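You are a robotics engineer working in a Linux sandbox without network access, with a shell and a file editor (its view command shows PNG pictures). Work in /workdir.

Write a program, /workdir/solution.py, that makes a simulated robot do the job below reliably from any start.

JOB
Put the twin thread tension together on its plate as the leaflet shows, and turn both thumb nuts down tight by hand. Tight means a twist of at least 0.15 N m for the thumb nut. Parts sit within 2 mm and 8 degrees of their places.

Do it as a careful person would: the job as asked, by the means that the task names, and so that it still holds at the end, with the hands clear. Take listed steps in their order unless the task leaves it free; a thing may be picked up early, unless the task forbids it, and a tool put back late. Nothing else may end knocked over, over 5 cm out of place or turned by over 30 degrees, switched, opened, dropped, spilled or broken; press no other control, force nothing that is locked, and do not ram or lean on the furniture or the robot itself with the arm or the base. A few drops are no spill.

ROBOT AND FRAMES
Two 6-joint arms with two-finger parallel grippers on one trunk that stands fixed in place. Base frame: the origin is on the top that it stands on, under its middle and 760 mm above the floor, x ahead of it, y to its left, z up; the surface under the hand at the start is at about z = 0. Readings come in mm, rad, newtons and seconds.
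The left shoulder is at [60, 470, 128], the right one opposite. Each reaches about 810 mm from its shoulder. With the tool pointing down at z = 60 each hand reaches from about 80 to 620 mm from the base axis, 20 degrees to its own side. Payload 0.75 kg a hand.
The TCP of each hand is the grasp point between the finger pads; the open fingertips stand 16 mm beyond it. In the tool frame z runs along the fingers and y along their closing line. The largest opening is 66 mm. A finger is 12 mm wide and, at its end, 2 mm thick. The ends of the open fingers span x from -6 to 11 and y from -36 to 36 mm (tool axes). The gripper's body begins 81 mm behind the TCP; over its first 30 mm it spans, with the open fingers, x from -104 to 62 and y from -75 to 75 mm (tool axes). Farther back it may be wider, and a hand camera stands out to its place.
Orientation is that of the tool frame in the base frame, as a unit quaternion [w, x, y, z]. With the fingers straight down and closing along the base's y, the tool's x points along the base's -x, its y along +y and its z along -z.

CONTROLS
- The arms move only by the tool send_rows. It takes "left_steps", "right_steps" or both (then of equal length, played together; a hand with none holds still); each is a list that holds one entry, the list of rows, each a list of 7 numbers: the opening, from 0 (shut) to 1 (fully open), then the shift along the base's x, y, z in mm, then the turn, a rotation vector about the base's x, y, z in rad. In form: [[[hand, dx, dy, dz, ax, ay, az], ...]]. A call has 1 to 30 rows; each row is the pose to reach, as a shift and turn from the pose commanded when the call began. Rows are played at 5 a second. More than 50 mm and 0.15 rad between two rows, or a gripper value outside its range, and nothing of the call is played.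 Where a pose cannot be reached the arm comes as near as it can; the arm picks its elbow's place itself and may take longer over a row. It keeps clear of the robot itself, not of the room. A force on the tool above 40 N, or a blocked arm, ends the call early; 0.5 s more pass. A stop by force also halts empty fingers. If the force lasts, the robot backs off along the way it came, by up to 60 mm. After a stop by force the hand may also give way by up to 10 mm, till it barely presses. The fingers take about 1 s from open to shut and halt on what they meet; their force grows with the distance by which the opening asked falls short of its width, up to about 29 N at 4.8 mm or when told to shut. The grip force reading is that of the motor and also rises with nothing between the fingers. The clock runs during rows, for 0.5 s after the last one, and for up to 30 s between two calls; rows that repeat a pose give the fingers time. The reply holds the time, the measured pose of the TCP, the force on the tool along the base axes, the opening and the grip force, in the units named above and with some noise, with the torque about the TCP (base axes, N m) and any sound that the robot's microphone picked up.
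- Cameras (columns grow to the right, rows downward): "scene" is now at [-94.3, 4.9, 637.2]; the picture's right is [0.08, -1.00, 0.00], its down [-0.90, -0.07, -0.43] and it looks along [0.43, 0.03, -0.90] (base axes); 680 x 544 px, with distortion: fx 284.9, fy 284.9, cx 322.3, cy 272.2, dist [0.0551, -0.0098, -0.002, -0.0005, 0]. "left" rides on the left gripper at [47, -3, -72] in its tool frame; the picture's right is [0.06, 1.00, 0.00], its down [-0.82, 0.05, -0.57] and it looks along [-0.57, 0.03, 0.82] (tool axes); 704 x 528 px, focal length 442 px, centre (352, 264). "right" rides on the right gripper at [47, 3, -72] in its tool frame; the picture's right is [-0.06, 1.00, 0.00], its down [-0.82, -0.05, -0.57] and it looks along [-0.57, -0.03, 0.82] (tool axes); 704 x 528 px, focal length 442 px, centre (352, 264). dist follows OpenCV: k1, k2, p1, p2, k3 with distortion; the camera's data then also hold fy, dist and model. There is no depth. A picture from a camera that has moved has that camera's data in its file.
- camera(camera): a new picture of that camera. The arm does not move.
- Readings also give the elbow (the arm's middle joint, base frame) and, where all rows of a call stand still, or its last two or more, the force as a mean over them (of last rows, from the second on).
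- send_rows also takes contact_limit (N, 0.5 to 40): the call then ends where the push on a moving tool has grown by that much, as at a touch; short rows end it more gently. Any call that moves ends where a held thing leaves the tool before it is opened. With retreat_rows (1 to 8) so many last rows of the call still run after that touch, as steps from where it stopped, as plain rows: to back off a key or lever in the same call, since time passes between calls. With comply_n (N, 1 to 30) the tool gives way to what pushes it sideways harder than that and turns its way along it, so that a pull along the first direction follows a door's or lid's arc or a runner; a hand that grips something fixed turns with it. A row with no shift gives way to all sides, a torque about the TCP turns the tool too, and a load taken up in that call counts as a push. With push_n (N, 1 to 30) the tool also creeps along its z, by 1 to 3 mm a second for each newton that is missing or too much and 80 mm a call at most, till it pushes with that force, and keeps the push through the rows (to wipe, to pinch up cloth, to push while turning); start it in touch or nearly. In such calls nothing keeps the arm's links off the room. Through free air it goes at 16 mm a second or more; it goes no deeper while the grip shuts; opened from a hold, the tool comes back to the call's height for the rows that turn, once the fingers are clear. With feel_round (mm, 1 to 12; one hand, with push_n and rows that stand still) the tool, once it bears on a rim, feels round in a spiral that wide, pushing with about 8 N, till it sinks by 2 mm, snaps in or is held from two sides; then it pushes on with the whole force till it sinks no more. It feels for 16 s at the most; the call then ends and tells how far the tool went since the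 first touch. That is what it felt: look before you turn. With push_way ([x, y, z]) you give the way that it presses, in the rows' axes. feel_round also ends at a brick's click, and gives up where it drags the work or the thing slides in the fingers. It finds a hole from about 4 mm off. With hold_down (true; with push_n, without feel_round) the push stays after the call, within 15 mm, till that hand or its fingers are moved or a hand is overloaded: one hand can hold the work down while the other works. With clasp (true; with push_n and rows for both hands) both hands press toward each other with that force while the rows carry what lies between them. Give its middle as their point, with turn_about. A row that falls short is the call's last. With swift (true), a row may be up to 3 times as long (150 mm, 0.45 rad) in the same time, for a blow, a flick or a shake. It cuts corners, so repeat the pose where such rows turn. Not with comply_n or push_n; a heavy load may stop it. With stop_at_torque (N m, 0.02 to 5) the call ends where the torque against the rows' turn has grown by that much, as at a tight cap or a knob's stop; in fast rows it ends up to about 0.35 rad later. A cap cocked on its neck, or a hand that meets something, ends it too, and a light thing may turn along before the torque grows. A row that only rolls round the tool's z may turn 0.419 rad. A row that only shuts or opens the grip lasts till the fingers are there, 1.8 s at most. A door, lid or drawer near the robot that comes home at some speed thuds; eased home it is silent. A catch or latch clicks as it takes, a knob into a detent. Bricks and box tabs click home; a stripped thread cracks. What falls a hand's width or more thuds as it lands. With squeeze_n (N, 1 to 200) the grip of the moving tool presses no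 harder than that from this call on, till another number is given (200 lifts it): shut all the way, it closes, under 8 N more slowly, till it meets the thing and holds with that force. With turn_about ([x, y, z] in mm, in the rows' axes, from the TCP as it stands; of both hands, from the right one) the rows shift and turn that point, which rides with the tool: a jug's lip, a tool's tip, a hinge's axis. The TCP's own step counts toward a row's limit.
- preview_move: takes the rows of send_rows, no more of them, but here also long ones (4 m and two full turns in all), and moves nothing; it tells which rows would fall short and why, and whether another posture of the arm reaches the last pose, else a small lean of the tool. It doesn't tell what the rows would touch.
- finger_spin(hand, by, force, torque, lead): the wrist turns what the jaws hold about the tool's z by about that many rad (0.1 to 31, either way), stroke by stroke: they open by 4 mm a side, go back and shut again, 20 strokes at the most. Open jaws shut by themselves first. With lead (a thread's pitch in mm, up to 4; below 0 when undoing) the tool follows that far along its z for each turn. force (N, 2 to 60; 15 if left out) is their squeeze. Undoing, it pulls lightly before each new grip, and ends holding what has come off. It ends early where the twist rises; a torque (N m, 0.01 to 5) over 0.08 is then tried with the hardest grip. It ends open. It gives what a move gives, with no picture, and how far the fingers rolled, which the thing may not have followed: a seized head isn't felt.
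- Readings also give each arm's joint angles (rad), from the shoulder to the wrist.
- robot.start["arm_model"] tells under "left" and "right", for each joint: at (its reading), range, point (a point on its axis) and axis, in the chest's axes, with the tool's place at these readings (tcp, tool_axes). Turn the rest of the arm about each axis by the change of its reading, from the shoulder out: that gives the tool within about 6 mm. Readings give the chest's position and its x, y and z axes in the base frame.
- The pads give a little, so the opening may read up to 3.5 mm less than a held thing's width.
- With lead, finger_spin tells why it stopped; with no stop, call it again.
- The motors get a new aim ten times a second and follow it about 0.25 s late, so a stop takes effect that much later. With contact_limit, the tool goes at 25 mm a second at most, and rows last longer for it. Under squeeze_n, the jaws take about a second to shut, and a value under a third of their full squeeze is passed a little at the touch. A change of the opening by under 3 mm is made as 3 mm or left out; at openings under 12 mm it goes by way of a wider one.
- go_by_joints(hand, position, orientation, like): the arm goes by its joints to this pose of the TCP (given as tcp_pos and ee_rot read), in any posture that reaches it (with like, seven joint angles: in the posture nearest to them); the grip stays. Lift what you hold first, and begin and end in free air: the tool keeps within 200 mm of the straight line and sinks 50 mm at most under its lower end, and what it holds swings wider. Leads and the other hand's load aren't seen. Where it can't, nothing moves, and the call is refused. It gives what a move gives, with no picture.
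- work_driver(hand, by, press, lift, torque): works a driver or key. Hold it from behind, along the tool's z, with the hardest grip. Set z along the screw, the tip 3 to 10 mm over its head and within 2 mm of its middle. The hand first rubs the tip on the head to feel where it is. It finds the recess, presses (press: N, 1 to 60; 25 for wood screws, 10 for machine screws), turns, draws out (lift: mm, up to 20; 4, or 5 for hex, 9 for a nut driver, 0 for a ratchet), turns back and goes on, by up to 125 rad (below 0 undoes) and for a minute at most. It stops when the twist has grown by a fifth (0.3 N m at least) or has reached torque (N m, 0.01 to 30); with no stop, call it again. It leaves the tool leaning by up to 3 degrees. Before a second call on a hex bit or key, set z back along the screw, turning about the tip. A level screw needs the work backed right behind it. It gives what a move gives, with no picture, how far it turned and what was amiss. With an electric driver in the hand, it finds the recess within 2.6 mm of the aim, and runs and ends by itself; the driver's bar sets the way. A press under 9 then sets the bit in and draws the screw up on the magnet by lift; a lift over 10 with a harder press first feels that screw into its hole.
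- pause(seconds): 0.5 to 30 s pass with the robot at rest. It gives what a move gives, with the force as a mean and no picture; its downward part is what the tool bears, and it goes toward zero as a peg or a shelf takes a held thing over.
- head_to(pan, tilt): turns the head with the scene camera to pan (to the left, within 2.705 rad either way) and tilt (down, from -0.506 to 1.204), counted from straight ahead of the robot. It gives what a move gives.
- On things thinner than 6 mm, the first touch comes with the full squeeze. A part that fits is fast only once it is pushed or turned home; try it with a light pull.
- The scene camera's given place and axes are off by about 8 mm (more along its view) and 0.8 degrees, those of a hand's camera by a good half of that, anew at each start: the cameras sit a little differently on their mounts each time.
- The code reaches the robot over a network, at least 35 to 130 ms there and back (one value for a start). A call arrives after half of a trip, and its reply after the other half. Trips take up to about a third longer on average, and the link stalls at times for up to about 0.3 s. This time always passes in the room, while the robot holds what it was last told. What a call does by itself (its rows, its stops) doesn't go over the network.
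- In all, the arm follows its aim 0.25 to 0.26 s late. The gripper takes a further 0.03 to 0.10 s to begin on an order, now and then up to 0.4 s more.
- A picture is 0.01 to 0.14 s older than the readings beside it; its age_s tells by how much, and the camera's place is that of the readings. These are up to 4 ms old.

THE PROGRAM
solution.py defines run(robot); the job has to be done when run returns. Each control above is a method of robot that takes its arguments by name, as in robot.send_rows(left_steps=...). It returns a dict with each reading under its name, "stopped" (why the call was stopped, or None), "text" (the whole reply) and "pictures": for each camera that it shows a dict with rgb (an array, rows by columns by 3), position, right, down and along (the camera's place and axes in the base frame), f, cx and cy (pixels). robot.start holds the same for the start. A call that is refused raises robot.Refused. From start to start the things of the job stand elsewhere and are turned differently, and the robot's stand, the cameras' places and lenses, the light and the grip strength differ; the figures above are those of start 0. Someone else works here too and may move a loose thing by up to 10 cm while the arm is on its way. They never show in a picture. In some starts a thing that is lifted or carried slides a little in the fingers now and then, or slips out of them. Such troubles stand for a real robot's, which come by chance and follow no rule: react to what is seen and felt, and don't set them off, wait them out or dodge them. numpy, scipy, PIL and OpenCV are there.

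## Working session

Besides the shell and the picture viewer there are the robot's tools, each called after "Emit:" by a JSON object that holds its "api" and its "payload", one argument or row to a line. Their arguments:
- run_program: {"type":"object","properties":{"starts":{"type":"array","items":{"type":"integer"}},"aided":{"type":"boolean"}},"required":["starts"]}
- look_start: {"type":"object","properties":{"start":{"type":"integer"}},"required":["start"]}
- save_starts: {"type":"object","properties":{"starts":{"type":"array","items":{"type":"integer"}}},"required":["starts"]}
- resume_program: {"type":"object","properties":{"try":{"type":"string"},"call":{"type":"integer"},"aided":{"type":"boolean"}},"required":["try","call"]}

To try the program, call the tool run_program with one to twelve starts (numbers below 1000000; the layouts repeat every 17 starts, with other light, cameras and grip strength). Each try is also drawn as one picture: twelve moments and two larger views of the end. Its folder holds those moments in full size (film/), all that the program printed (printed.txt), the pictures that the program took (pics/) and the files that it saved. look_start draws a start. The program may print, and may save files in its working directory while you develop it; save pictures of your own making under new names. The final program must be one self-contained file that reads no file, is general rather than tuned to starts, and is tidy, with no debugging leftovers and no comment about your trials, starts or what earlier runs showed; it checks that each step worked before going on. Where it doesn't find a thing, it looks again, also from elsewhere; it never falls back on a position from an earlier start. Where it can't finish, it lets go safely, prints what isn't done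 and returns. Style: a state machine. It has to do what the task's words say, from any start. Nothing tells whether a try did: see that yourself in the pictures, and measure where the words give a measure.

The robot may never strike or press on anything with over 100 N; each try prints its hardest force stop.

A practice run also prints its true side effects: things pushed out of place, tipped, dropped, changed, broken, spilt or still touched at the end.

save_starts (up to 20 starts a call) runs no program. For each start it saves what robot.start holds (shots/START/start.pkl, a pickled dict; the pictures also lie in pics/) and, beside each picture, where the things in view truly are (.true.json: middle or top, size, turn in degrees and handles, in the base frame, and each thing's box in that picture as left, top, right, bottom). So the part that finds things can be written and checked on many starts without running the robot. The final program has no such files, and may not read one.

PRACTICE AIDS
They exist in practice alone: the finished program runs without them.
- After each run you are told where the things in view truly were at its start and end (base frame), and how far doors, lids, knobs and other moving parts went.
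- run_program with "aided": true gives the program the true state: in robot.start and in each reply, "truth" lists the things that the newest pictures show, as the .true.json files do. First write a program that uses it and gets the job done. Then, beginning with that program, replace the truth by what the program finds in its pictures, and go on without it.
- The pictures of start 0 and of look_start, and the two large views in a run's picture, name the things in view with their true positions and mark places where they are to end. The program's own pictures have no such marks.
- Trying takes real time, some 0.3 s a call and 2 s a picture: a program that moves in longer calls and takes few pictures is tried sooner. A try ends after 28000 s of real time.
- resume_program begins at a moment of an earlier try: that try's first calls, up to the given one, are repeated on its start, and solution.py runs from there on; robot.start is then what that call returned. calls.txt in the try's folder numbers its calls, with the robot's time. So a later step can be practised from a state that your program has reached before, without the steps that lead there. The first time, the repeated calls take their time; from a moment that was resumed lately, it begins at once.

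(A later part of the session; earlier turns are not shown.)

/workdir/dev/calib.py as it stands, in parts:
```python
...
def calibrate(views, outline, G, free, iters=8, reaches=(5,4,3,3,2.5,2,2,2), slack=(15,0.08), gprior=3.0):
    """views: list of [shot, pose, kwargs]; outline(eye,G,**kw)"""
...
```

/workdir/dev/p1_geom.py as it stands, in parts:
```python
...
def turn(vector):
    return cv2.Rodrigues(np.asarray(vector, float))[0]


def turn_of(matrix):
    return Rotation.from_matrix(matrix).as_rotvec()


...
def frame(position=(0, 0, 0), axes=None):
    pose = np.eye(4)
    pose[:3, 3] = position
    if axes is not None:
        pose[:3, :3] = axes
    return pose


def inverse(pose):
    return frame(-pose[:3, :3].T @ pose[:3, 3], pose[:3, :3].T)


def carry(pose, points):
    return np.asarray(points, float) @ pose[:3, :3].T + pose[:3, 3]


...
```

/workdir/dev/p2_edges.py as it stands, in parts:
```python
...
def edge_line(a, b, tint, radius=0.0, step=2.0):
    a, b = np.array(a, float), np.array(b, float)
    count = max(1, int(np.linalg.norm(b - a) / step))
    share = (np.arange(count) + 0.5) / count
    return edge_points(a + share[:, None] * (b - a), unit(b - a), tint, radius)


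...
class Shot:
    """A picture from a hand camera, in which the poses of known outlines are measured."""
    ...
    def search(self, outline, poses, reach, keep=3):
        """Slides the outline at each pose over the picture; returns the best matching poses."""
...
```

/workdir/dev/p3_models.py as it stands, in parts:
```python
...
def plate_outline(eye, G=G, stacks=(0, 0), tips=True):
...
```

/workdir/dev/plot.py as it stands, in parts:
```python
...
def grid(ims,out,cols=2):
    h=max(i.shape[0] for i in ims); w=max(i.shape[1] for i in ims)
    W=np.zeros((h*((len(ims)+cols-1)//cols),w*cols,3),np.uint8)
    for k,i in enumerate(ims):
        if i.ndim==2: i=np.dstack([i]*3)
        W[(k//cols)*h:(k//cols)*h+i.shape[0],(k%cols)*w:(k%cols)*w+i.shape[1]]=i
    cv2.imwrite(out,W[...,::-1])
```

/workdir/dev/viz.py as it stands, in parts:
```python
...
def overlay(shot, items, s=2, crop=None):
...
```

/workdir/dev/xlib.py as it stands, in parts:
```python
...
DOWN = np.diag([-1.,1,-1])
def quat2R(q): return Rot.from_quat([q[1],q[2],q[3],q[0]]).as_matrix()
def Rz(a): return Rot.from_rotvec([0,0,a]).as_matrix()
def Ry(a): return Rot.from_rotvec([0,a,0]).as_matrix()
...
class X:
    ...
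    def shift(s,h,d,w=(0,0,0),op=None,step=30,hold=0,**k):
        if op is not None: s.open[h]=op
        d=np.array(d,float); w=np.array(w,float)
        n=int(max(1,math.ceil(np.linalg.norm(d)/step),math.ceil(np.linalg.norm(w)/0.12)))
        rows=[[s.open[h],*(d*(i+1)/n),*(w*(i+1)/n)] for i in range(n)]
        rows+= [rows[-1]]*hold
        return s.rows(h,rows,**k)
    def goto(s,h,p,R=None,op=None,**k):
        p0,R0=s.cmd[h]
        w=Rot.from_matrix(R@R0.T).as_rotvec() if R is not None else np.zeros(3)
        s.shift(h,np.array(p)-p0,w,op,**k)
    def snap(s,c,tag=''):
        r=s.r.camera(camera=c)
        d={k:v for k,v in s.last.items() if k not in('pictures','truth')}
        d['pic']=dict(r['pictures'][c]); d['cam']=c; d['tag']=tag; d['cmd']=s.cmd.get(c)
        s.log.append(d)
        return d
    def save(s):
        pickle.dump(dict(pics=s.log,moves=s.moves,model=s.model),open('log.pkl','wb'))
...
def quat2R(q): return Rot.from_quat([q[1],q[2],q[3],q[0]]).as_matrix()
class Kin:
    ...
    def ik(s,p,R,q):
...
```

View /tmp/a.png

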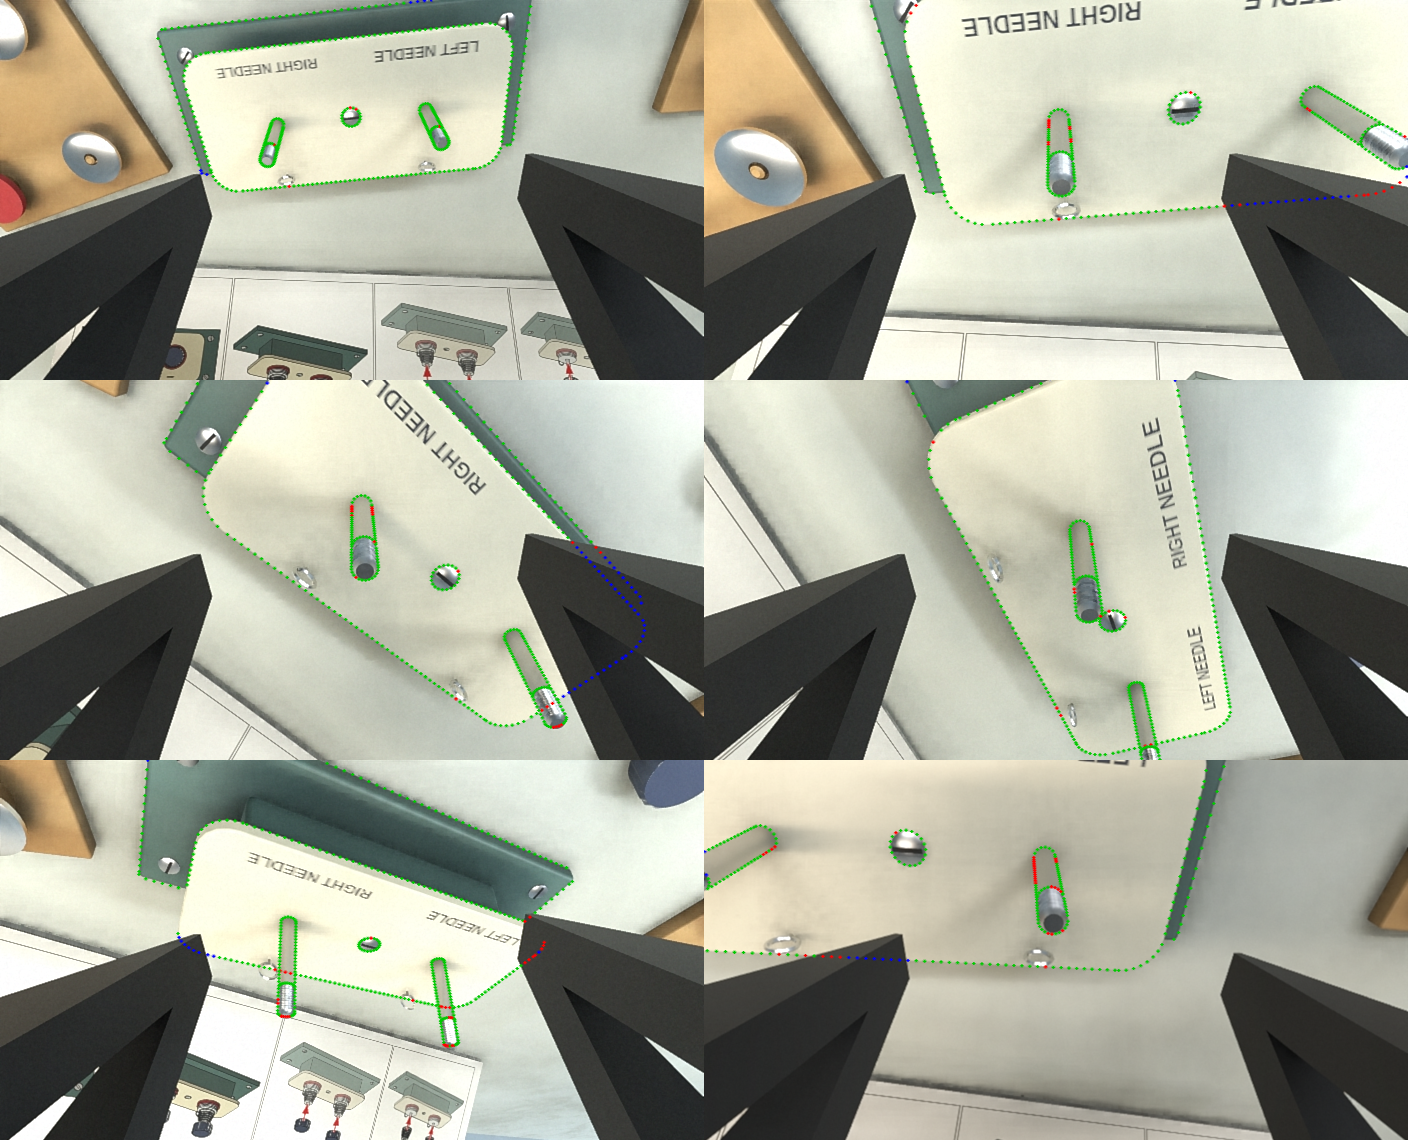

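```bash
cd /workdir; python3 - <<'EOF'
import re
s=open('dev/p3_models.py').read()
s=re.sub(r"G = dict\(.*?\)\n","G = dict(top=46, thick=4.0, ha=33.85, hb=74.9, corner=12.2, ba=39.8, bb=94.8, bh=8.0, bevel=1.5,\n         sy=36.0, sx=0.0, sr=2.95, tr=2.96, thread=76.6, tip=88.7, tipr=2.0, cham=1.5, scr=4.5, scz=0.7)\n",s,count=1,flags=re.S)
open('dev/p3_models.py','w').write(s)
EOF
cat > /tmp/t3.py <<'EOF'
import pickle,sys,time
sys.path.insert(0,'dev'); from plot import *; from viz import *; from kin import *
for f in ('p1_geom','p2_edges','p3_models','calib'): exec(open(f'dev/{f}.py').read())
np.set_printoptions(precision=2,suppress=True,linewidth=200)
V=[]
for d,T,bl in pickle.load(open('/tmp/plate_fits2.pkl','rb')):
    s=Shot(d['pic']); s.blocked=bl; V.append([s,T,{},d])
G2=calibrate(V,plate_outline,G,[k for k in G if k not in ('sy','tipr','cham','sx','thick')],iters=5,reaches=(3,2.5,2))
L=pickle.load(open('runs/004_start0/log.pkl','rb'))
W=frame((230.3,29,0),turn(Z*0.02))
K={h:Kin(L['model'][h],np.array([0,0,128.])) for h in ('left','right')}
def show(s,T,d):
    h=d['cam']
    E=W@inverse(T)@inverse(s.read)
    tcp=np.array(d[h+'_tcp_pos']); R=quat2R(d[h+'_ee_rot'])
    q=K[h].ik(tcp,R,np.array(d[h+'_joint angles'])[[0,1,3,4,5,6]]); qt=K[h].ik(carry(E,tcp),E[:3,:3]@R,q)
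    print(h[0],tcp,carry(E,tcp)-tcp,np.degrees(turn_of(E[:3,:3])),'q',q,'dq',np.round((qt-q)*1e3))
    return E
for s,T,_,d in V: show(s,T,d)
E=W@inverse(V[5][1])@inverse(V[5][0].read)
for d in L['pics']:
    if d['tag']!='small': continue
    s=Shot(d['pic']); s.blocked=V[5][0].blocked
    o=lambda e:plate_outline(e,G2)
    T,sh,n=s.fit(o,inverse(E@s.read)@W,(15,0.08),reaches=(20,14,10,7,5,3,2,2)); print(round(sh,2),end=' ')
    E=show(s,T,d)
EOF
time python3 /tmp/t3.py
```

```text
0 0.944 0.358 {'top': 44.44, 'ha': 33.87, 'hb': 74.93, 'corner': 12.29, 'ba': 39.66, 'bb': 94.67, 'bh': 5.82, 'bevel': -0.3, 'sr': 2.92, 'tr': 2.96, 'thread': 75.29, 'tip': 87.35, 'scr': 4.5, 'scz': 0.8}
1 0.942 0.332 {'top': 43.86, 'ha': 33.88, 'hb': 74.95, 'corner': 12.32, 'ba': 39.63, 'bb': 94.62, 'bh': 4.82, 'bevel': -1.06, 'sr': 2.91, 'tr': 2.96, 'thread': 74.79, 'tip': 86.85, 'scr': 4.49, 'scz': 0.85}
2 0.94 0.331 {'top': 43.72, 'ha': 33.9, 'hb': 74.97, 'corner': 12.33, 'ba': 39.64, 'bb': 94.65, 'bh': 4.48, 'bevel': -1.26, 'sr': 2.92, 'tr': 2.96, 'thread': 74.71, 'tip': 86.76, 'scr': 4.49, 'scz': 0.89}
3 0.94 0.333 {'top': 43.69, 'ha': 33.9, 'hb': 74.98, 'corner': 12.34, 'ba': 39.64, 'bb': 94.68, 'bh': 4.38, 'bevel': -1.31, 'sr': 2.92, 'tr': 2.96, 'thread': 74.71, 'tip': 86.76, 'scr': 4.49, 'scz': 0.91}
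4 0.938 0.332 {'top': 43.7, 'ha': 33.9, 'hb': 74.98, 'corner': 12.34, 'ba': 39.65, 'bb': 94.7, 'bh': 4.39, 'bevel': -1.29, 'sr': 2.92, 'tr': 2.96, 'thread': 74.74, 'tip': 86.79, 'scr': 4.49, 'scz': 0.92}
sd {'top': 0.315, 'ha': 0.01, 'hb': 0.02, 'corner': 0.041, 'ba': 0.029, 'bb': 0.057, 'bh': 0.579, 'bevel': 0.432, 'sr': 0.005, 'tr': 0.005, 'thread': 0.323, 'tip': 0.324, 'scr': 0.01, 'scz': 0.038}
r [206.7  24.5 194.5] [-0.02  3.06 -5.94] [ 1.21 -1.97 -0.76] q [ 1.28  0.6   0.8  -0.    1.74  1.28] dq [ 12. -22.  58. -28. -66.  23.]
r [224.1  24.6 158.3] [ 0.27  3.22 -5.87] [ 1.17 -2.08 -0.6 ] q [ 1.25  0.6   0.91 -0.    1.61  1.25] dq [ 12. -15.  47. -29. -62.  23.]
r [255.6  26.3 167.6] [-1.24  3.65 -9.02] [ 0.02 -2.   -1.31] q [1.07 0.94 0.3  0.39 2.04 1.23] dq [  14.  -67.  153.  -45. -106.  -13.]
r [235.5 -11.6 118.5] [ 1.47  3.32 -5.73] [ 1.06 -2.14 -0.32] q [1.21 0.51 1.2  0.   1.45 1.2 ] dq [ 11.  -6.  29. -29. -53.  22.]
r [235.1 -11.1 108.6] [ 1.54  3.09 -5.63] [ 1.06 -2.07 -0.33] q [1.21 0.51 1.24 0.   1.41 1.21] dq [ 10.  -5.  28. -28. -53.  22.]
r [234.3 -10.8 108.6] [ 2.21  4.74 -5.82] [ 1.12 -2.07 -0.38] q [1.21 0.51 1.24 0.   1.41 0.8 ] dq [ 10.   0.  19. -28. -50.  22.]
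r [234.  -11.7 109.1] [ 2.44  6.76 -5.92] [ 1.16 -1.9  -0.37] q [1.2  0.51 1.24 0.01 1.42 0.4 ] dq [ 10.   8.   7. -24. -45.  21.]
r [215.3 -10.8 156.8] [ 1.89  6.51 -6.12] [ 1.21 -1.87 -0.51] q [1.24 0.48 1.13 0.01 1.56 0.44] dq [ 10.   4.  14. -24. -48.  20.]
r [234.2 -10.1 175.1] [ 0.72  8.93 -5.65] [ 1.19 -1.68 -0.63] q [ 1.2   0.49  1.05  0.02  1.61 -0.1 ] dq [ 13.  11.   1. -20. -42.  23.]
r [237.6  13.4 174.4] [-0.55  8.4  -7.37] [ 1.08 -1.95 -0.94] q [ 1.22  0.91  0.3   0.01  2.13 -0.08] dq [ 14.  -8.  37. -23. -59.  23.]
r [234.9 -23.  104.9] [ 1.48  9.01 -4.77] [ 1.1  -1.47 -0.3 ] q [ 1.18  0.42  1.4   0.03  1.26 -0.13] dq [ 11.  16.  -9. -19. -35.  21.]
r [166.2 -20.5 122.9] [-0.01  5.86 -1.75] [ 2.18 -0.71  0.72] q [ 1.5   0.24  1.68 -0.44  1.02  1.18] dq [  4.  -1.  17. -25. -52.  23.]
r [224.5  11.9 154.1] [-0.44  1.94 -5.08] [ 1.24 -2.21 -0.36] q [ 1.29  0.57  1.   -0.12  1.59  1.68] dq [ 14. -19.  52. -31. -61.  29.]
l [205.2  30.  190.2] [  8.07  -0.69 -10.49] [ 2.63 -1.74  3.31] q [ 1.26  0.37  1.2  -0.01  1.58  1.25] dq [  2.  40. -27. -42.  22.  59.]
l [222.8  27.4 153.9] [  7.83   0.05 -10.27] [ 2.64 -1.69  3.09] q [ 1.22  0.4   1.27 -0.01  1.47  1.22] dq [  3.  40. -28. -43.  23.  60.]
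l [254.3  29.4 159.1] [  3.66   0.71 -11.23] [ 3.67 -1.25  2.56] q [1.02 0.59 0.98 0.34 1.77 1.06] dq [  8.  31. -21. -39.  15.  62.]
l [236.6  64.1 116.3] [  6.96   0.74 -10.04] [ 2.72 -1.67  2.81] q [1.16 0.34 1.48 0.   1.35 1.16] dq [  4.  38. -23. -44.  18.  64.]
l [236.6  64.8 107.8] [  6.81   0.64 -10.12] [ 2.72 -1.79  2.72] q [ 1.16  0.34  1.51 -0.    1.31  1.16] dq [  6.  38. -23. -47.  18.  66.]
l [234.7  64.2 106.7] [  6.02  -0.26 -10.47] [ 2.58 -1.73  2.75] q [1.16 0.34 1.51 0.   1.3  0.77] dq [  7.  39. -23. -45.  15.  68.]
l [234.9  64.5 106.5] [  4.67   0.   -10.46] [ 2.35 -1.58  2.82] q [1.16 0.34 1.51 0.01 1.3  0.36] dq [  8.  34. -16. -41.  10.  69.]
l [216.7  64.9 151.9] [  4.78  -0.58 -10.5 ] [ 2.33 -1.82  2.96] q [1.2  0.3  1.43 0.01 1.45 0.4 ] dq [  9.  33. -12. -42.   7.  68.]
l [234.9  64.8 167.6] [  3.04   0.24 -10.44] [ 2.09 -1.43  3.1 ] q [ 1.16  0.3   1.38  0.02  1.48 -0.15] dq [ 10.  24.  -1. -36.   0.  68.]
l [236.1  30.  169.8] [ 2.82  1.2  -9.07] [ 2.37 -2.16  3.33] q [ 1.2   0.68  0.76 -0.02  2.   -0.11] dq [  5.  22.  -4. -31.   8.  63.]
l [235.   63.7 101. ] [  3.19   0.5  -10.35] [ 2.26 -1.45  2.77] q [ 1.16  0.36  1.5   0.01  1.32 -0.14] dq [  9.  31. -11. -37.   7.  69.]
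l [166.6  64.5 119.7] [ 9.76 -3.75 -8.78] [ 1.34 -1.74  3.01] q [ 1.45  0.14  1.8  -0.33  1.04  1.08] dq [ -3.  48. -30. -44.  21.  62.]
l [224.8  30.5 150.5] [  8.58   1.13 -10.14] [ 2.78 -1.75  3.08] q [ 1.22  0.4   1.28 -0.01  1.47  1.61] dq [  1.  39. -26. -44.  25.  59.]
0.93 r [238.5 -22.2 130. ] [ 2.71  5.85 -4.55] [ 1.39 -1.88 -0.24] q [ 1.22  0.41  1.33 -0.07  1.35  0.73] dq [  8.   2.  14. -25. -49.  21.]
0.92 r [240.5 -23.3 130.6] [ 2.69  5.98 -4.51] [ 1.36 -1.92 -0.25] q [ 1.21  0.41  1.33 -0.06  1.34  0.72] dq [  9.   3.  13. -26. -49.  22.]
0.89 r [243.  -23.8 131.3] [ 2.63  5.92 -4.79] [ 1.37 -1.93 -0.21] q [ 1.21  0.41  1.33 -0.06  1.35  0.72] dq [  9.   3.  15. -26. -50.  21.]
0.93 r [243.3 -23.8 132.1] [ 2.36  5.92 -4.7 ] [ 1.34 -1.92 -0.23] q [ 1.21  0.41  1.33 -0.06  1.34  0.72] dq [ 10.   3.  15. -26. -50.  22.]
0.93 r [240.2 -22.6 132.3] [ 2.59  5.74 -4.72] [ 1.39 -1.9  -0.26] q [ 1.21  0.41  1.33 -0.06  1.35  0.73] dq [  9.   2.  16. -25. -51.  22.]
0.94 r [237.9 -22.  132.7] [ 2.37  5.81 -4.52] [ 1.4  -1.86 -0.28] q [ 1.22  0.41  1.33 -0.06  1.34  0.73] dq [  9.   2.  15. -25. -50.  22.]
0.93 r [235.1 -21.6 132.2] [ 2.58  5.8  -4.45] [ 1.4  -1.81 -0.27] q [ 1.22  0.4   1.33 -0.06  1.34  0.74] dq [  8.   2.  14. -24. -49.  21.]
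0.94 r [231.1 -22.  130.3] [ 2.62  5.8  -4.61] [ 1.43 -1.81 -0.24] q [ 1.23  0.4   1.34 -0.07  1.34  0.75] dq [  8.   2.  15. -24. -50.  21.]
0.96 r [227.4 -21.2 130.4] [ 2.44  5.67 -4.64] [ 1.39 -1.74 -0.26] q [ 1.24  0.4   1.34 -0.06  1.34  0.75] dq [  8.   2.  15. -24. -48.  21.]
0.95 r [228.5 -22.  130.6] [ 2.32  5.39 -4.54] [ 1.42 -1.76 -0.24] q [ 1.24  0.4   1.34 -0.06  1.34  0.75] dq [  8.   1.  17. -24. -49.  20.]
0.97 r [230.8 -22.7 131.1] [ 2.58  5.8  -4.87] [ 1.41 -1.76 -0.27] q [ 1.23  0.4   1.34 -0.06  1.34  0.75] dq [  8.   3.  15. -24. -49.  21.]
0.94 r [234.  -23.6 132.1] [ 2.6   5.7  -4.48] [ 1.39 -1.81 -0.26] q [ 1.23  0.4   1.34 -0.06  1.34  0.74] dq [  8.   2.  15. -24. -49.  21.]
0.94 r [235.2 -20.1 137.8] [ 2.46  5.89 -4.62] [ 1.41 -1.81 -0.26] q [ 1.23  0.4   1.32 -0.06  1.35  0.74] dq [  9.   2.  15. -24. -50.  21.]
0.97 r [235.4 -18.6 140. ] [ 2.36  5.77 -4.28] [ 1.41 -1.81 -0.29] q [ 1.23  0.4   1.32 -0.06  1.35  0.74] dq [  9.   1.  15. -25. -49.  21.]
0.96 r [236.  -15.7 144.8] [ 2.17  5.91 -4.44] [ 1.41 -1.83 -0.29] q [ 1.23  0.4   1.3  -0.06  1.36  0.74] dq [  9.   1.  16. -25. -50.  22.]
0.96 r [235.8 -15.8 144.1] [ 2.22  5.99 -4.47] [ 1.41 -1.82 -0.28] q [ 1.23  0.4   1.3  -0.07  1.36  0.74] dq [  9.   2.  15. -25. -50.  21.]
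0.92 r [235.1 -18.9 139.2] [ 2.51  5.93 -4.61] [ 1.39 -1.76 -0.3 ] q [ 1.23  0.4   1.31 -0.06  1.35  0.74] dq [  8.   3.  14. -23. -49.  21.]
0.95 r [234.5 -21.7 135.6] [ 2.6   5.56 -4.56] [ 1.41 -1.83 -0.27] q [ 1.23  0.4   1.33 -0.06  1.35  0.74] dq [  8.   1.  16. -24. -50.  21.]
0.95 r [234.8 -23.7 132.3] [ 2.66  5.8  -4.48] [ 1.39 -1.81 -0.27] q [ 1.22  0.4   1.34 -0.06  1.35  0.73] dq [  8.   3.  14. -24. -49.  21.]
0.93 r [236.  -26.7 130.6] [ 2.74  5.72 -4.81] [ 1.37 -1.84 -0.27] q [ 1.22  0.4   1.35 -0.06  1.34  0.73] dq [  8.   3.  15. -25. -49.  21.]
0.96 r [236.  -30.3 131.3] [ 2.84  5.96 -4.74] [ 1.38 -1.85 -0.25] q [ 1.22  0.38  1.37 -0.06  1.34  0.73] dq [  8.   3.  13. -25. -49.  21.]
0.95 r [236.3 -30.  132.2] [ 2.96  6.07 -4.67] [ 1.4  -1.86 -0.26] q [ 1.21  0.38  1.37 -0.06  1.34  0.73] dq [  8.   4.  13. -25. -49.  21.]
0.95 r [236.8 -26.6 137.3] [ 2.83  5.88 -4.48] [ 1.38 -1.84 -0.25] q [ 1.22  0.38  1.35 -0.06  1.34  0.73] dq [  8.   3.  14. -25. -49.  20.]
0.94 r [236.9 -24.7 140.6] [ 2.64  6.06 -4.47] [ 1.38 -1.83 -0.27] q [ 1.22  0.38  1.34 -0.06  1.34  0.73] dq [  9.   3.  13. -25. -49.  21.]
0.96 r [236.8 -24.3 143.2] [ 2.67  5.68 -4.43] [ 1.4  -1.86 -0.25] q [ 1.22  0.38  1.33 -0.06  1.35  0.73] dq [  8.   1.  16. -25. -50.  20.]
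0.96 r [237.1 -23.9 147.8] [ 2.27  5.84 -4.53] [ 1.42 -1.88 -0.27] q [ 1.22  0.38  1.32 -0.06  1.37  0.73] dq [  9.   1.  17. -25. -51.  21.]
0.95 r [236.8 -24.1 150.3] [ 2.31  5.83 -4.38] [ 1.39 -1.86 -0.28] q [ 1.22  0.38  1.31 -0.06  1.38  0.73] dq [  9.   1.  16. -25. -50.  21.]
0.96 r [236.3 -23.1 150.4] [ 2.54  6.03 -4.47] [ 1.35 -1.86 -0.27] q [ 1.22  0.38  1.31 -0.06  1.38  0.73] dq [  9.   3.  14. -25. -49.  21.]
0.95 r [236.1 -23.  146.7] [ 2.38  5.83 -4.53] [ 1.44 -1.86 -0.26] q [ 1.22  0.38  1.32 -0.06  1.36  0.73] dq [  9.   1.  17. -25. -51.  21.]
0.97 r [236.2 -22.5 144.8] [ 2.51  5.88 -4.45] [ 1.43 -1.82 -0.3 ] q [ 1.22  0.38  1.33 -0.06  1.35  0.73] dq [  9.   2.  16. -24. -50.  21.]
0.94 r [236.4 -22.1 142.3] [ 2.52  6.05 -4.51] [ 1.38 -1.79 -0.26] q [ 1.22  0.38  1.33 -0.06  1.34  0.73] dq [  9.   3.  14. -24. -49.  20.]
0.95 r [236.1 -22.1 139.2] [ 2.39  5.85 -4.47] [ 1.4  -1.79 -0.27] q [ 1.22  0.38  1.34 -0.06  1.33  0.73] dq [  9.   2.  15. -24. -49.  21.]
0.94 r [236.2 -21.8 136.7] [ 2.59  6.09 -4.29] [ 1.41 -1.75 -0.24] q [ 1.22  0.38  1.35 -0.06  1.32  0.73] dq [  8.   3.  13. -24. -48.  20.]
0.94 r [236.1 -22.2 136.1] [ 2.5   5.79 -4.54] [ 1.42 -1.77 -0.25] q [ 1.22  0.38  1.35 -0.06  1.32  0.73] dq [  8.   2.  15. -24. -50.  20.]
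0.94 r [235.7 -23.7 136.5] [ 2.44  5.97 -4.47] [ 1.41 -1.79 -0.27] q [ 1.22  0.38  1.35 -0.06  1.33  0.73] dq [  9.   3.  14. -24. -49.  21.]
0.96 r [235.8 -23.7 139. ] [ 2.72  5.9  -4.62] [ 1.39 -1.82 -0.26] q [ 1.22  0.38  1.34 -0.06  1.34  0.73] dq [  8.   3.  14. -24. -49.  20.]
real	0m5.745s
user	0m5.722s
sys	0m0.196s
```

```bash
cd /workdir; cat > dev/e4.py <<'EOF'
def run(robot):
    x=X(robot)
    T={}
    for t in robot.start['truth']: T.setdefault(t['name'],[]).append(np.array(t['centre']))
    boards=sorted(T['peg board'],key=lambda b:-b[1])[:2]
    s=robot.start['pictures']['scene']
    im=s['rgb'].astype(float); g=((im[...,1]-im[...,0])/(im[...,1]+1)>0.22)&(im[...,1]>=im[...,2]*0.93)
    v,u=np.nonzero(g); d=np.outer((u-s['cx'])/s['f'],s['right'])+np.outer((v-s['cy'])/s['f'],s['down'])+s['along']
    p=s['position']+d*((8-s['position'][2])/d[:,2])[:,None]
    p=p[(p[:,0]>120)&(p[:,0]<330)&(abs(p[:,1])<220)]
    c=np.r_[np.percentile(p[:,0],3)+42,np.percentile(p[:,1],[2,98]).mean(),0]; print('plate',c)
    x.goto('left',[200,350,220],DOWN)
    x.goto('right',[200,-350,220],DOWN)
    for h,sg,b in (('right',-1,boards[1]),('left',1,boards[0])):
        x.goto(h,c+[-20,sg*45,190],DOWN,hold=2); x.snap(h,'plate')
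        x.goto(h,c+[-10,sg*45,150],Rz(sg*0.3)@DOWN,hold=2)
        for k in range(7):
            x.snap(h,'roll')
            ax=x.cmd[h][1][:,2]
            x.shift(h,(0,0,0),ax*sg*0.35,hold=2)
        x.goto(h,c+[-10,sg*45,190],DOWN)
        for off,yaw,pit in (((-10,0,170),0,0),((10,0,130),0.6,0),((-60,0,120),0.2,-0.35),((20,20,90),0,0),((-30,-20,90),0.3,0)):
            x.goto(h,b*[1,1,0]+off,Rz(-sg*yaw)@Ry(pit)@DOWN,hold=2); x.snap(h,'board')
        x.goto(h,b*[1,1,0]+[0,0,200],DOWN)
        x.goto(h,[200,sg*380,150],Rz(-sg*1.0)@Ry(0.5)@DOWN,hold=2)
        for op in (1,0.7,0.45,0.25):
            x.shift(h,(0,0,0),op=op,hold=5); x.snap(h,'fingers')
        x.goto(h,[200,sg*350,220],DOWN,op=1)
    x.log.append(dict(tag='truth',truth=robot.start['truth'],c=c))
    x.save()
EOF
cat dev/xlib.py dev/e4.py > solution.py
```

```text
(no output)
```

Emit:
{"api": "run_program", "payload": {
  "starts": [0,5,7,13],
  "aided": true
}}

```text
start 0: the program ran to its end; ended at 101 s after 80 calls; force stops 0; side effects: none; picture: runs/006_start0/film.png
truly, at the start (base frame, mm): felt pad middle [163.0, 237.0, 24.0], turned -92.0 degrees; tension disc middle [165.0, 307.0, 24.0], turned -92.0 degrees; tension disc middle [233.0, 235.0, 24.0], turned -92.0 degrees; tension spring middle [235.0, 305.0, 33.0], turned -92.0 degrees; felt pad middle [263.0, -183.0, 24.0], turned -76.0 degrees; tension disc middle [178.0, -133.0, 24.0], turned -76.0 degrees; tension disc middle [246.0, -115.0, 24.0], turned -76.0 degrees; tension spring middle [195.0, -200.0, 33.0], turned -76.0 degrees; thumb nut middle [133.0, 111.0, 8.0], turned 0.0 degrees; thumb nut middle [153.0, -292.0, 8.0], turned 61.0 degrees; leaflet middle [457.0, 20.0, 133.0], turned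 -99.0 degrees; peg board middle [220.0, -158.0, 14.0], turned -76.0 degrees; peg board middle [199.0, 271.0, 14.0], turned -92.0 degrees
truly, at the end (base frame, mm): felt pad middle [163.0, 237.0, 24.0], turned -92.0 degrees; tension disc middle [165.0, 307.0, 24.0], turned -92.0 degrees; tension disc middle [233.0, 235.0, 24.0], turned -92.0 degrees; tension spring middle [235.0, 305.0, 33.0], turned -92.0 degrees; felt pad middle [263.0, -183.0, 24.0], turned -76.0 degrees; tension disc middle [178.0, -133.0, 24.0], turned -76.0 degrees; tension disc middle [246.0, -115.0, 24.0], turned -76.0 degrees; tension spring middle [195.0, -200.0, 33.0], turned -76.0 degrees; thumb nut middle [133.0, 111.0, 8.0], turned 0.0 degrees; thumb nut middle [153.0, -292.0, 8.0], turned 61.0 degrees; peg board middle [199.0, 271.0, 14.0], turned -92.0 degrees; peg board middle [220.0, -158.0, 14.0], turned -76.0 degrees; large red heel lift middle [187.0, -630.0, 23.0], turned -90.0 degrees; leaflet middle [399.0, -640.0, 133.0], turned -90.0 degrees; large brown heel lift middle [185.0, -720.0, 23.0], turned -90.0 degrees; lift board middle [188.0, -720.0, 10.0], turned -90.0 degrees
plate [232.49984075  34.87468816   0.        ]

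start 5: the program ran to its end; ended at 102 s after 80 calls; force stops 0; side effects: none; picture: runs/006_start5/film.png
truly, at the start (base frame, mm): felt pad middle [268.0, 154.0, 24.0], turned -102.0 degrees; tension disc middle [283.0, 222.0, 24.0], turned -102.0 degrees; tension disc middle [336.0, 139.0, 24.0], turned -102.0 degrees; tension spring middle [351.0, 207.0, 33.0], turned -102.0 degrees; felt pad middle [332.0, -276.0, 24.0], turned -80.0 degrees; tension disc middle [250.0, -219.0, 24.0], turned -80.0 degrees; tension disc middle [319.0, -207.0, 24.0], turned -80.0 degrees; tension spring middle [263.0, -288.0, 33.0], turned -80.0 degrees; thumb nut middle [301.0, 305.0, 8.0], turned 85.0 degrees; thumb nut middle [93.0, -340.0, 8.0], turned 176.0 degrees; peg board middle [310.0, 180.0, 14.0], turned -102.0 degrees; leaflet middle [525.0, 36.0, 133.0], turned -94.0 degrees; peg board middle [291.0, -247.0, 14.0], turned -80.0 degrees
truly, at the end (base frame, mm): felt pad middle [268.0, 154.0, 24.0], turned -102.0 degrees; tension disc middle [283.0, 222.0, 24.0], turned -102.0 degrees; tension disc middle [336.0, 139.0, 24.0], turned -102.0 degrees; tension spring middle [351.0, 207.0, 33.0], turned -102.0 degrees; felt pad middle [332.0, -276.0, 24.0], turned -80.0 degrees; tension disc middle [250.0, -219.0, 24.0], turned -80.0 degrees; tension disc middle [319.0, -207.0, 24.0], turned -80.0 degrees; tension spring middle [263.0, -288.0, 33.0], turned -80.0 degrees; thumb nut middle [301.0, 305.0, 8.0], turned 85.0 degrees; thumb nut middle [93.0, -340.0, 8.0], turned 176.0 degrees; peg board middle [291.0, -247.0, 14.0], turned -80.0 degrees; peg board middle [310.0, 180.0, 14.0], turned -102.0 degrees; large red heel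 lift middle [237.0, -730.0, 23.0], turned -90.0 degrees
plate [308.47671559  13.9761814    0.        ]

start 7: the program ran to its end; ended at 97 s after 80 calls; force stops 0; side effects: none; picture: runs/006_start7/film.png
truly, at the start (base frame, mm): felt pad middle [155.0, 216.0, 24.0], turned -85.0 degrees; tension disc middle [149.0, 286.0, 24.0], turned -85.0 degrees; tension disc middle [225.0, 222.0, 24.0], turned -85.0 degrees; tension spring middle [219.0, 291.0, 33.0], turned -85.0 degrees; felt pad middle [262.0, -271.0, 24.0], turned -113.0 degrees; tension disc middle [225.0, -179.0, 24.0], turned -113.0 degrees; tension disc middle [289.0, -206.0, 24.0], turned -113.0 degrees; tension spring middle [198.0, -244.0, 33.0], turned -113.0 degrees; thumb nut middle [29.0, 294.0, 8.0], turned 90.0 degrees; thumb nut middle [89.0, -217.0, 8.0], turned -49.0 degrees; leaflet middle [479.0, 141.0, 133.0], turned -84.0 degrees; peg board middle [243.0, -225.0, 14.0], turned -113.0 degrees; peg board middle [187.0, 254.0, 14.0], turned -85.0 degrees
truly, at the end (base frame, mm): felt pad middle [155.0, 216.0, 24.0], turned -85.0 degrees; tension disc middle [149.0, 286.0, 24.0], turned -85.0 degrees; tension disc middle [225.0, 222.0, 24.0], turned -85.0 degrees; tension spring middle [219.0, 291.0, 33.0], turned -85.0 degrees; felt pad middle [262.0, -271.0, 24.0], turned -113.0 degrees; tension disc middle [225.0, -179.0, 24.0], turned -113.0 degrees; tension disc middle [289.0, -206.0, 24.0], turned -113.0 degrees; tension spring middle [198.0, -244.0, 33.0], turned -113.0 degrees; thumb nut middle [29.0, 294.0, 8.0], turned 90.0 degrees; thumb nut middle [89.0, -217.0, 8.0], turned -49.0 degrees; peg board middle [187.0, 254.0, 14.0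], turned -85.0 degrees; peg board middle [243.0, -225.0, 14.0], turned -113.0 degrees; large red heel lift middle [187.0, -630.0, 23.0], turned -90.0 degrees; leaflet middle [479.0, 141.0, 133.0], turned -84.0 degrees; leaflet middle [399.0, -640.0, 133.0], turned -90.0 degrees; lift board middle [188.0, -720.0, 10.0], turned -90.0 degrees
plate [240.46788716  33.5106457    0.        ]

start 13: the program ran to its end; ended at 99 s after 80 calls; force stops 0; side effects: none; picture: runs/006_start13/film.png
truly, at the start (base frame, mm): felt pad middle [219.0, 263.0, 24.0], turned -104.0 degrees; tension disc middle [236.0, 331.0, 24.0], turned -104.0 degrees; tension disc middle [287.0, 247.0, 24.0], turned -104.0 degrees; tension spring middle [304.0, 315.0, 33.0], turned -104.0 degrees; felt pad middle [312.0, -207.0, 24.0], turned -105.0 degrees; tension disc middle [263.0, -120.0, 24.0], turned -105.0 degrees; tension disc middle [330.0, -139.0, 24.0], turned -105.0 degrees; tension spring middle [244.0, -188.0, 33.0], turned -105.0 degrees; thumb nut middle [162.0, 123.0, 8.0], turned -88.0 degrees; thumb nut middle [68.0, -247.0, 8.0], turned 87.0 degrees; peg board middle [287.0, -164.0, 14.0], turned -105.0 degrees; leaflet middle [521.0, 83.0, 133.0], turned -96.0 degrees; peg board middle [261.0, 289.0, 14.0], turned -104.0 degrees
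truly, at the end (base frame, mm): felt pad middle [219.0, 263.0, 24.0], turned -104.0 degrees; tension disc middle [236.0, 331.0, 24.0], turned -104.0 degrees; tension disc middle [287.0, 247.0, 24.0], turned -104.0 degrees; tension spring middle [304.0, 315.0, 33.0], turned -104.0 degrees; felt pad middle [312.0, -207.0, 24.0], turned -105.0 degrees; tension disc middle [263.0, -120.0, 24.0], turned -105.0 degrees; tension disc middle [330.0, -139.0, 24.0], turned -105.0 degrees; tension spring middle [244.0, -188.0, 33.0], turned -105.0 degrees; thumb nut middle [162.0, 123.0, 8.0], turned -88.0 degrees; thumb nut middle [68.0, -247.0, 8.0], turned 87.0 degrees; peg board middle [261.0, 289.0, 14.0], turned -104.0 degrees; peg board middle [287.0, -164.0, 14.0], turned -105.0 degrees; large red heel lift middle [237.0, -630.0, 23.0], turned -90.0 degrees; leaflet middle [449.0, -640.0, 133.0], turned -90.0 degrees; large brown heel lift middle [235.0, -720.0, 23.0], turned -90.0 degrees; lift board middle [238.0, -720.0, 10.0], turned -90.0 degrees
plate [286.99534294  45.08944828   0.        ]
```

```bash
cd /workdir; cat > dev/common.py <<'EOF'
import pickle,sys,time,glob,json
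sys.path.insert(0,'/workdir/dev'); from plot import *; from viz import *; from kin import *
np.set_printoptions(precision=2,suppress=True,linewidth=200)
def darkmask(s):
    dark=(s.rgb.max(axis=2)<62)&(np.ptp(s.rgb,axis=2)<14); dark=cv2.morphologyEx(dark.astype(np.uint8),cv2.MORPH_OPEN,np.ones((5,5))); s.blocked=cv2.dilate(dark,np.ones((15,15)))
EOF
cat > /tmp/t4.py <<'EOF'
exec(open('dev/common.py').read())
for f in ('p1_geom','p2_edges','p3_models','calib'): exec(open(f'dev/{f}.py').read())
from scipy.optimize import least_squares
allv=[];ims=[];axes={}
for st in (0,5,7,13):
    L=pickle.load(open(f'runs/006_start{st}/log.pkl','rb'))
    c=L['pics'][-1]['c']
    for h in ('right','left'):
        V=[]
        for d in L['pics']:
            if d['tag'] not in('plate','roll') or d['cam']!=h: continue
            s=Shot(d['pic']); darkmask(s)
            if d['tag']=='plate':
                T0=inverse(s.read)@frame(c)
                cs=s.search(plate_outline,[T0@frame((0,0,dz),turn(Z*a)) for a in np.arange(-0.3,0.31,0.075) for dz in (-8,4)],100)
            else:
                T0=inverse(s.read)@W; cs=[T0]+s.search(plate_outline,[T0],30)
            T,sh,n=max([s.fit(plate_outline,T0,(15,0.08),np.array([0,0,86.]),reaches=(14,10,7,5,4,2.5,2),start=k) for k in cs],key=lambda r:r[2])
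            W=s.read@T; V.append([s,T,{},d]); print(f'{sh:.2f}/{n}',end=' ')
        print(st,h,W[:3,3],np.degrees(turn_of(W[:3,:3])))
        allv+=V
        ims.append(overlay(V[0][0],[(plate_outline,V[0][1])],0.5)); ims.append(overlay(V[3][0],[(plate_outline,V[3][1])],0.5))
        R=V[1:]
        def res(x):
            M=frame(x[:3],turn(x[3:6])); Wp=frame(x[6:9],turn(x[9:12]))@W; r=[]
            for s,T,_,d in R:
                tool=frame(d[h+'_tcp_pos'],quat2R(d[h+'_ee_rot']))
                C0=inverse(tool)@s.read
                Tp=inverse(tool@M@C0)@Wp
                P=np.array([[0,36,88],[0,-36,88],[30,0,46],[-30,0,46.],[0,0,0]])
                r+=list((carry(Tp,P)-carry(T,P)).ravel())
            return np.r_[r,x[2]*0.1,x[5]*10]
        o=least_squares(res,np.zeros(12)); print('   mount',o.x[:3],np.degrees(o.x[3:6]),'rms',np.sqrt(np.mean(o.fun**2)))
        s,T,_,d=R[0]; tool=frame(d[h+'_tcp_pos'],quat2R(d[h+'_ee_rot']))
        axes[st,h]=frame(o.x[:3],turn(o.x[3:6]))@inverse(tool)@s.read
G2=calibrate(allv,plate_outline,G,[k for k in G if k not in ('sy','tipr','cham','bevel','bh')],iters=4,reaches=(3,2.5,2))
grid(ims,'/tmp/a.png',4)
pickle.dump(axes,open('/tmp/axes.pkl','wb'))
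pickle.dump([(v[3],v[1],v[0].blocked) for v in allv],open('/tmp/plate_fits3.pkl','wb'))
EOF
time python3 /tmp/t4.py
```

```text
0.98/364 0.98/330 0.95/327 0.98/313 0.96/353 0.95/357 0.93/301 0.99/315 0 right [226.97  16.73   3.11] [-1.03  1.52  1.71]
   mount [-4.25 -2.57  0.23] [-0.45 -0.03 -0.56] rms 0.14695253461894664
0.99/337 0.93/230 0.94/276 0.89/312 0.96/294 0.96/351 0.96/355 0.95/345 0 left [221.95  22.65  10.34] [-2.1   1.24 -1.79]
   mount [-2.28 -2.3  -0.71] [-0.06 -0.38 -1.68] rms 0.11335311045161553
0.22/64 0.29/48 0.34/50 0.31/86 0.21/52 0.20/69 0.22/79 0.20/74 5 right [263.04  73.76  19.32] [28.84  7.4  12.43]
   mount [15.89 -4.29 35.18] [-6.07 -9.9   5.79] rms 9.191564575192569
0.32/109 0.39/63 0.28/74 0.31/65 0.27/68 0.19/66 0.27/103 0.33/123 5 left [282.38 -15.86   6.23] [-20.17   2.51  -1.52]
   mount [ -6.51   6.53 -14.62] [ 2.19 -2.42  3.73] rms 4.242555686946004
0.97/311 0.97/306 0.94/263 0.96/235 0.92/246 0.95/322 0.97/336 0.99/341 7 right [225.53  29.45  -0.38] [0.54 1.14 1.26]
   mount [ 0.17 -1.42  0.2 ] [-0.73  0.4   0.06] rms 0.1179074716134271
0.97/320 0.95/294 0.93/272 0.98/245 0.97/323 0.98/328 0.97/328 0.97/329 7 left [231.55  33.25  -8.36] [1.25 0.2  4.98]
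   mount [0.3  1.96 0.36] [-0.35 -0.54  1.85] rms 0.1462092351966361
0.99/426 0.92/333 0.97/411 0.99/328 0.99/390 0.98/389 0.98/350 0.99/346 13 right [285.99  45.28  -2.7 ] [ 0.12 -2.88  0.22]
   mount [ 8.02  2.14 -0.03] [-0.21 -0.18  0.21] rms 0.07690647677245892
0.96/369 0.91/209 0.92/285 0.96/281 0.96/277 0.96/394 0.92/331 0.90/327 13 left [290.01  28.22  -1.37] [-0.15 -3.02 -2.65]
   mount [-6.37 -3.41  0.2 ] [-0.04  0.12  0.21] rms 0.09622729298003085
0 0.806 0.342 {'top': 45.64, 'thick': 4.64, 'ha': 33.79, 'hb': 74.86, 'corner': 12.26, 'ba': 39.77, 'bb': 94.7, 'sx': 0.18, 'sr': 2.93, 'tr': 2.96, 'thread': 76.23, 'tip': 88.39, 'scr': 4.52, 'scz': 0.67}
1 0.808 0.303 {'top': 45.21, 'thick': 4.82, 'ha': 33.74, 'hb': 74.79, 'corner': 12.25, 'ba': 39.68, 'bb': 94.52, 'sx': 0.21, 'sr': 2.92, 'tr': 2.96, 'thread': 75.69, 'tip': 87.82, 'scr': 4.53, 'scz': 0.58}
2 0.81 0.3 {'top': 45.15, 'thick': 4.88, 'ha': 33.73, 'hb': 74.77, 'corner': 12.26, 'ba': 39.67, 'bb': 94.48, 'sx': 0.22, 'sr': 2.92, 'tr': 2.96, 'thread': 75.6, 'tip': 87.71, 'scr': 4.53, 'scz': 0.55}
3 0.811 0.3 {'top': 45.13, 'thick': 4.9, 'ha': 33.73, 'hb': 74.76, 'corner': 12.26, 'ba': 39.66, 'bb': 94.47, 'sx': 0.22, 'sr': 2.92, 'tr': 2.96, 'thread': 75.58, 'tip': 87.68, 'scr': 4.54, 'scz': 0.54}
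sd {'top': 0.063, 'thick': 0.1, 'ha': 0.012, 'hb': 0.018, 'corner': 0.029, 'ba': 0.019, 'bb': 0.036, 'sx': 0.009, 'sr': 0.004, 'tr': 0.005, 'thread': 0.088, 'tip': 0.09, 'scr': 0.009, 'scz': 0.036}
real	0m17.781s
user	0m17.318s
sys	0m0.573s
```

View /tmp/a.png

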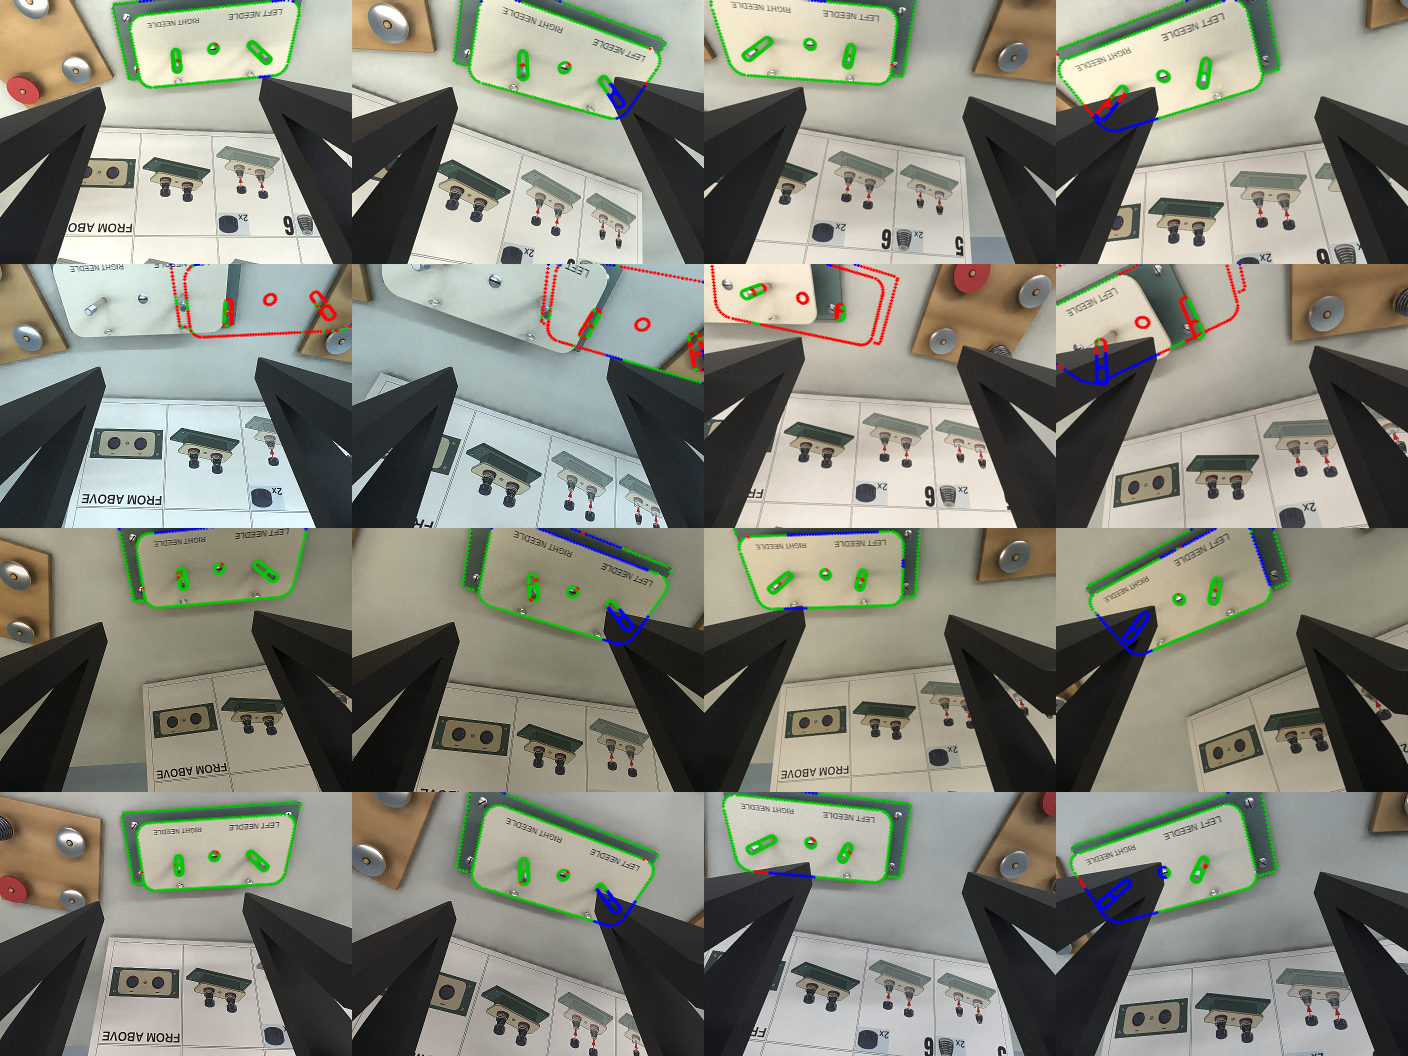

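```bash
cd /workdir; cat > /tmp/t5.py <<'EOF'
exec(open('dev/common.py').read())
for f in ('p1_geom','p2_edges','p3_models','calib'): exec(open(f'dev/{f}.py').read())
from scipy.optimize import least_squares
axes=pickle.load(open('/tmp/axes.pkl','rb'))
F=dict(xa=8.3,xb=-1.6,ya=0.0,yb=0.0,tip=15.,oy=1.0,ox=0.15,oy0=1.5,ix=-0.25,iy=0.05)
def finger_lines(F,w):
    out=[]
    for sd in (1,-1):
        g=w/2
        A=np.array([F['xa'],sd*(g+F['ya']),F['tip']]); B=np.array([F['xb'],sd*(g+F['yb']),F['tip']])
        A2=A+[0,sd*F['oy0'],0]
        o=np.array([F['ox'],sd*F['oy'],-1]); i=np.array([F['ix'],sd*F['iy'],-1])
        for a,b in ((A2+o*22,A2+o*1.5),(A+0.08*(B-A),B-0.08*(B-A)),(B+i,B+i*38)):
            out.append((a,b) if sd==1 else (b,a))
    return out
def outline(F,w):
    return lambda e: np.vstack([edge_line(a,b,DARK,step=0.7) for a,b in finger_lines(F,w)])
views=[]
for st in (0,7,13):
    L=pickle.load(open(f'runs/006_start{st}/log.pkl','rb'))
    for d in L['pics']:
        if d['tag']=='fingers': views.append([Shot(d['pic']),(st,d['cam']),d[d['cam']+'_gripper_width']])
s,k,w=views[0]
T=inverse(frame((0,0,3))@axes[k])
grid([overlay(v[0],[(outline(F,v[2]),T)],1) for v in views[:4]],'/tmp/a.png',2)
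EOF
time python3 /tmp/t5.py
```

```text
real	0m0.594s
user	0m0.621s
sys	0m0.160s
```

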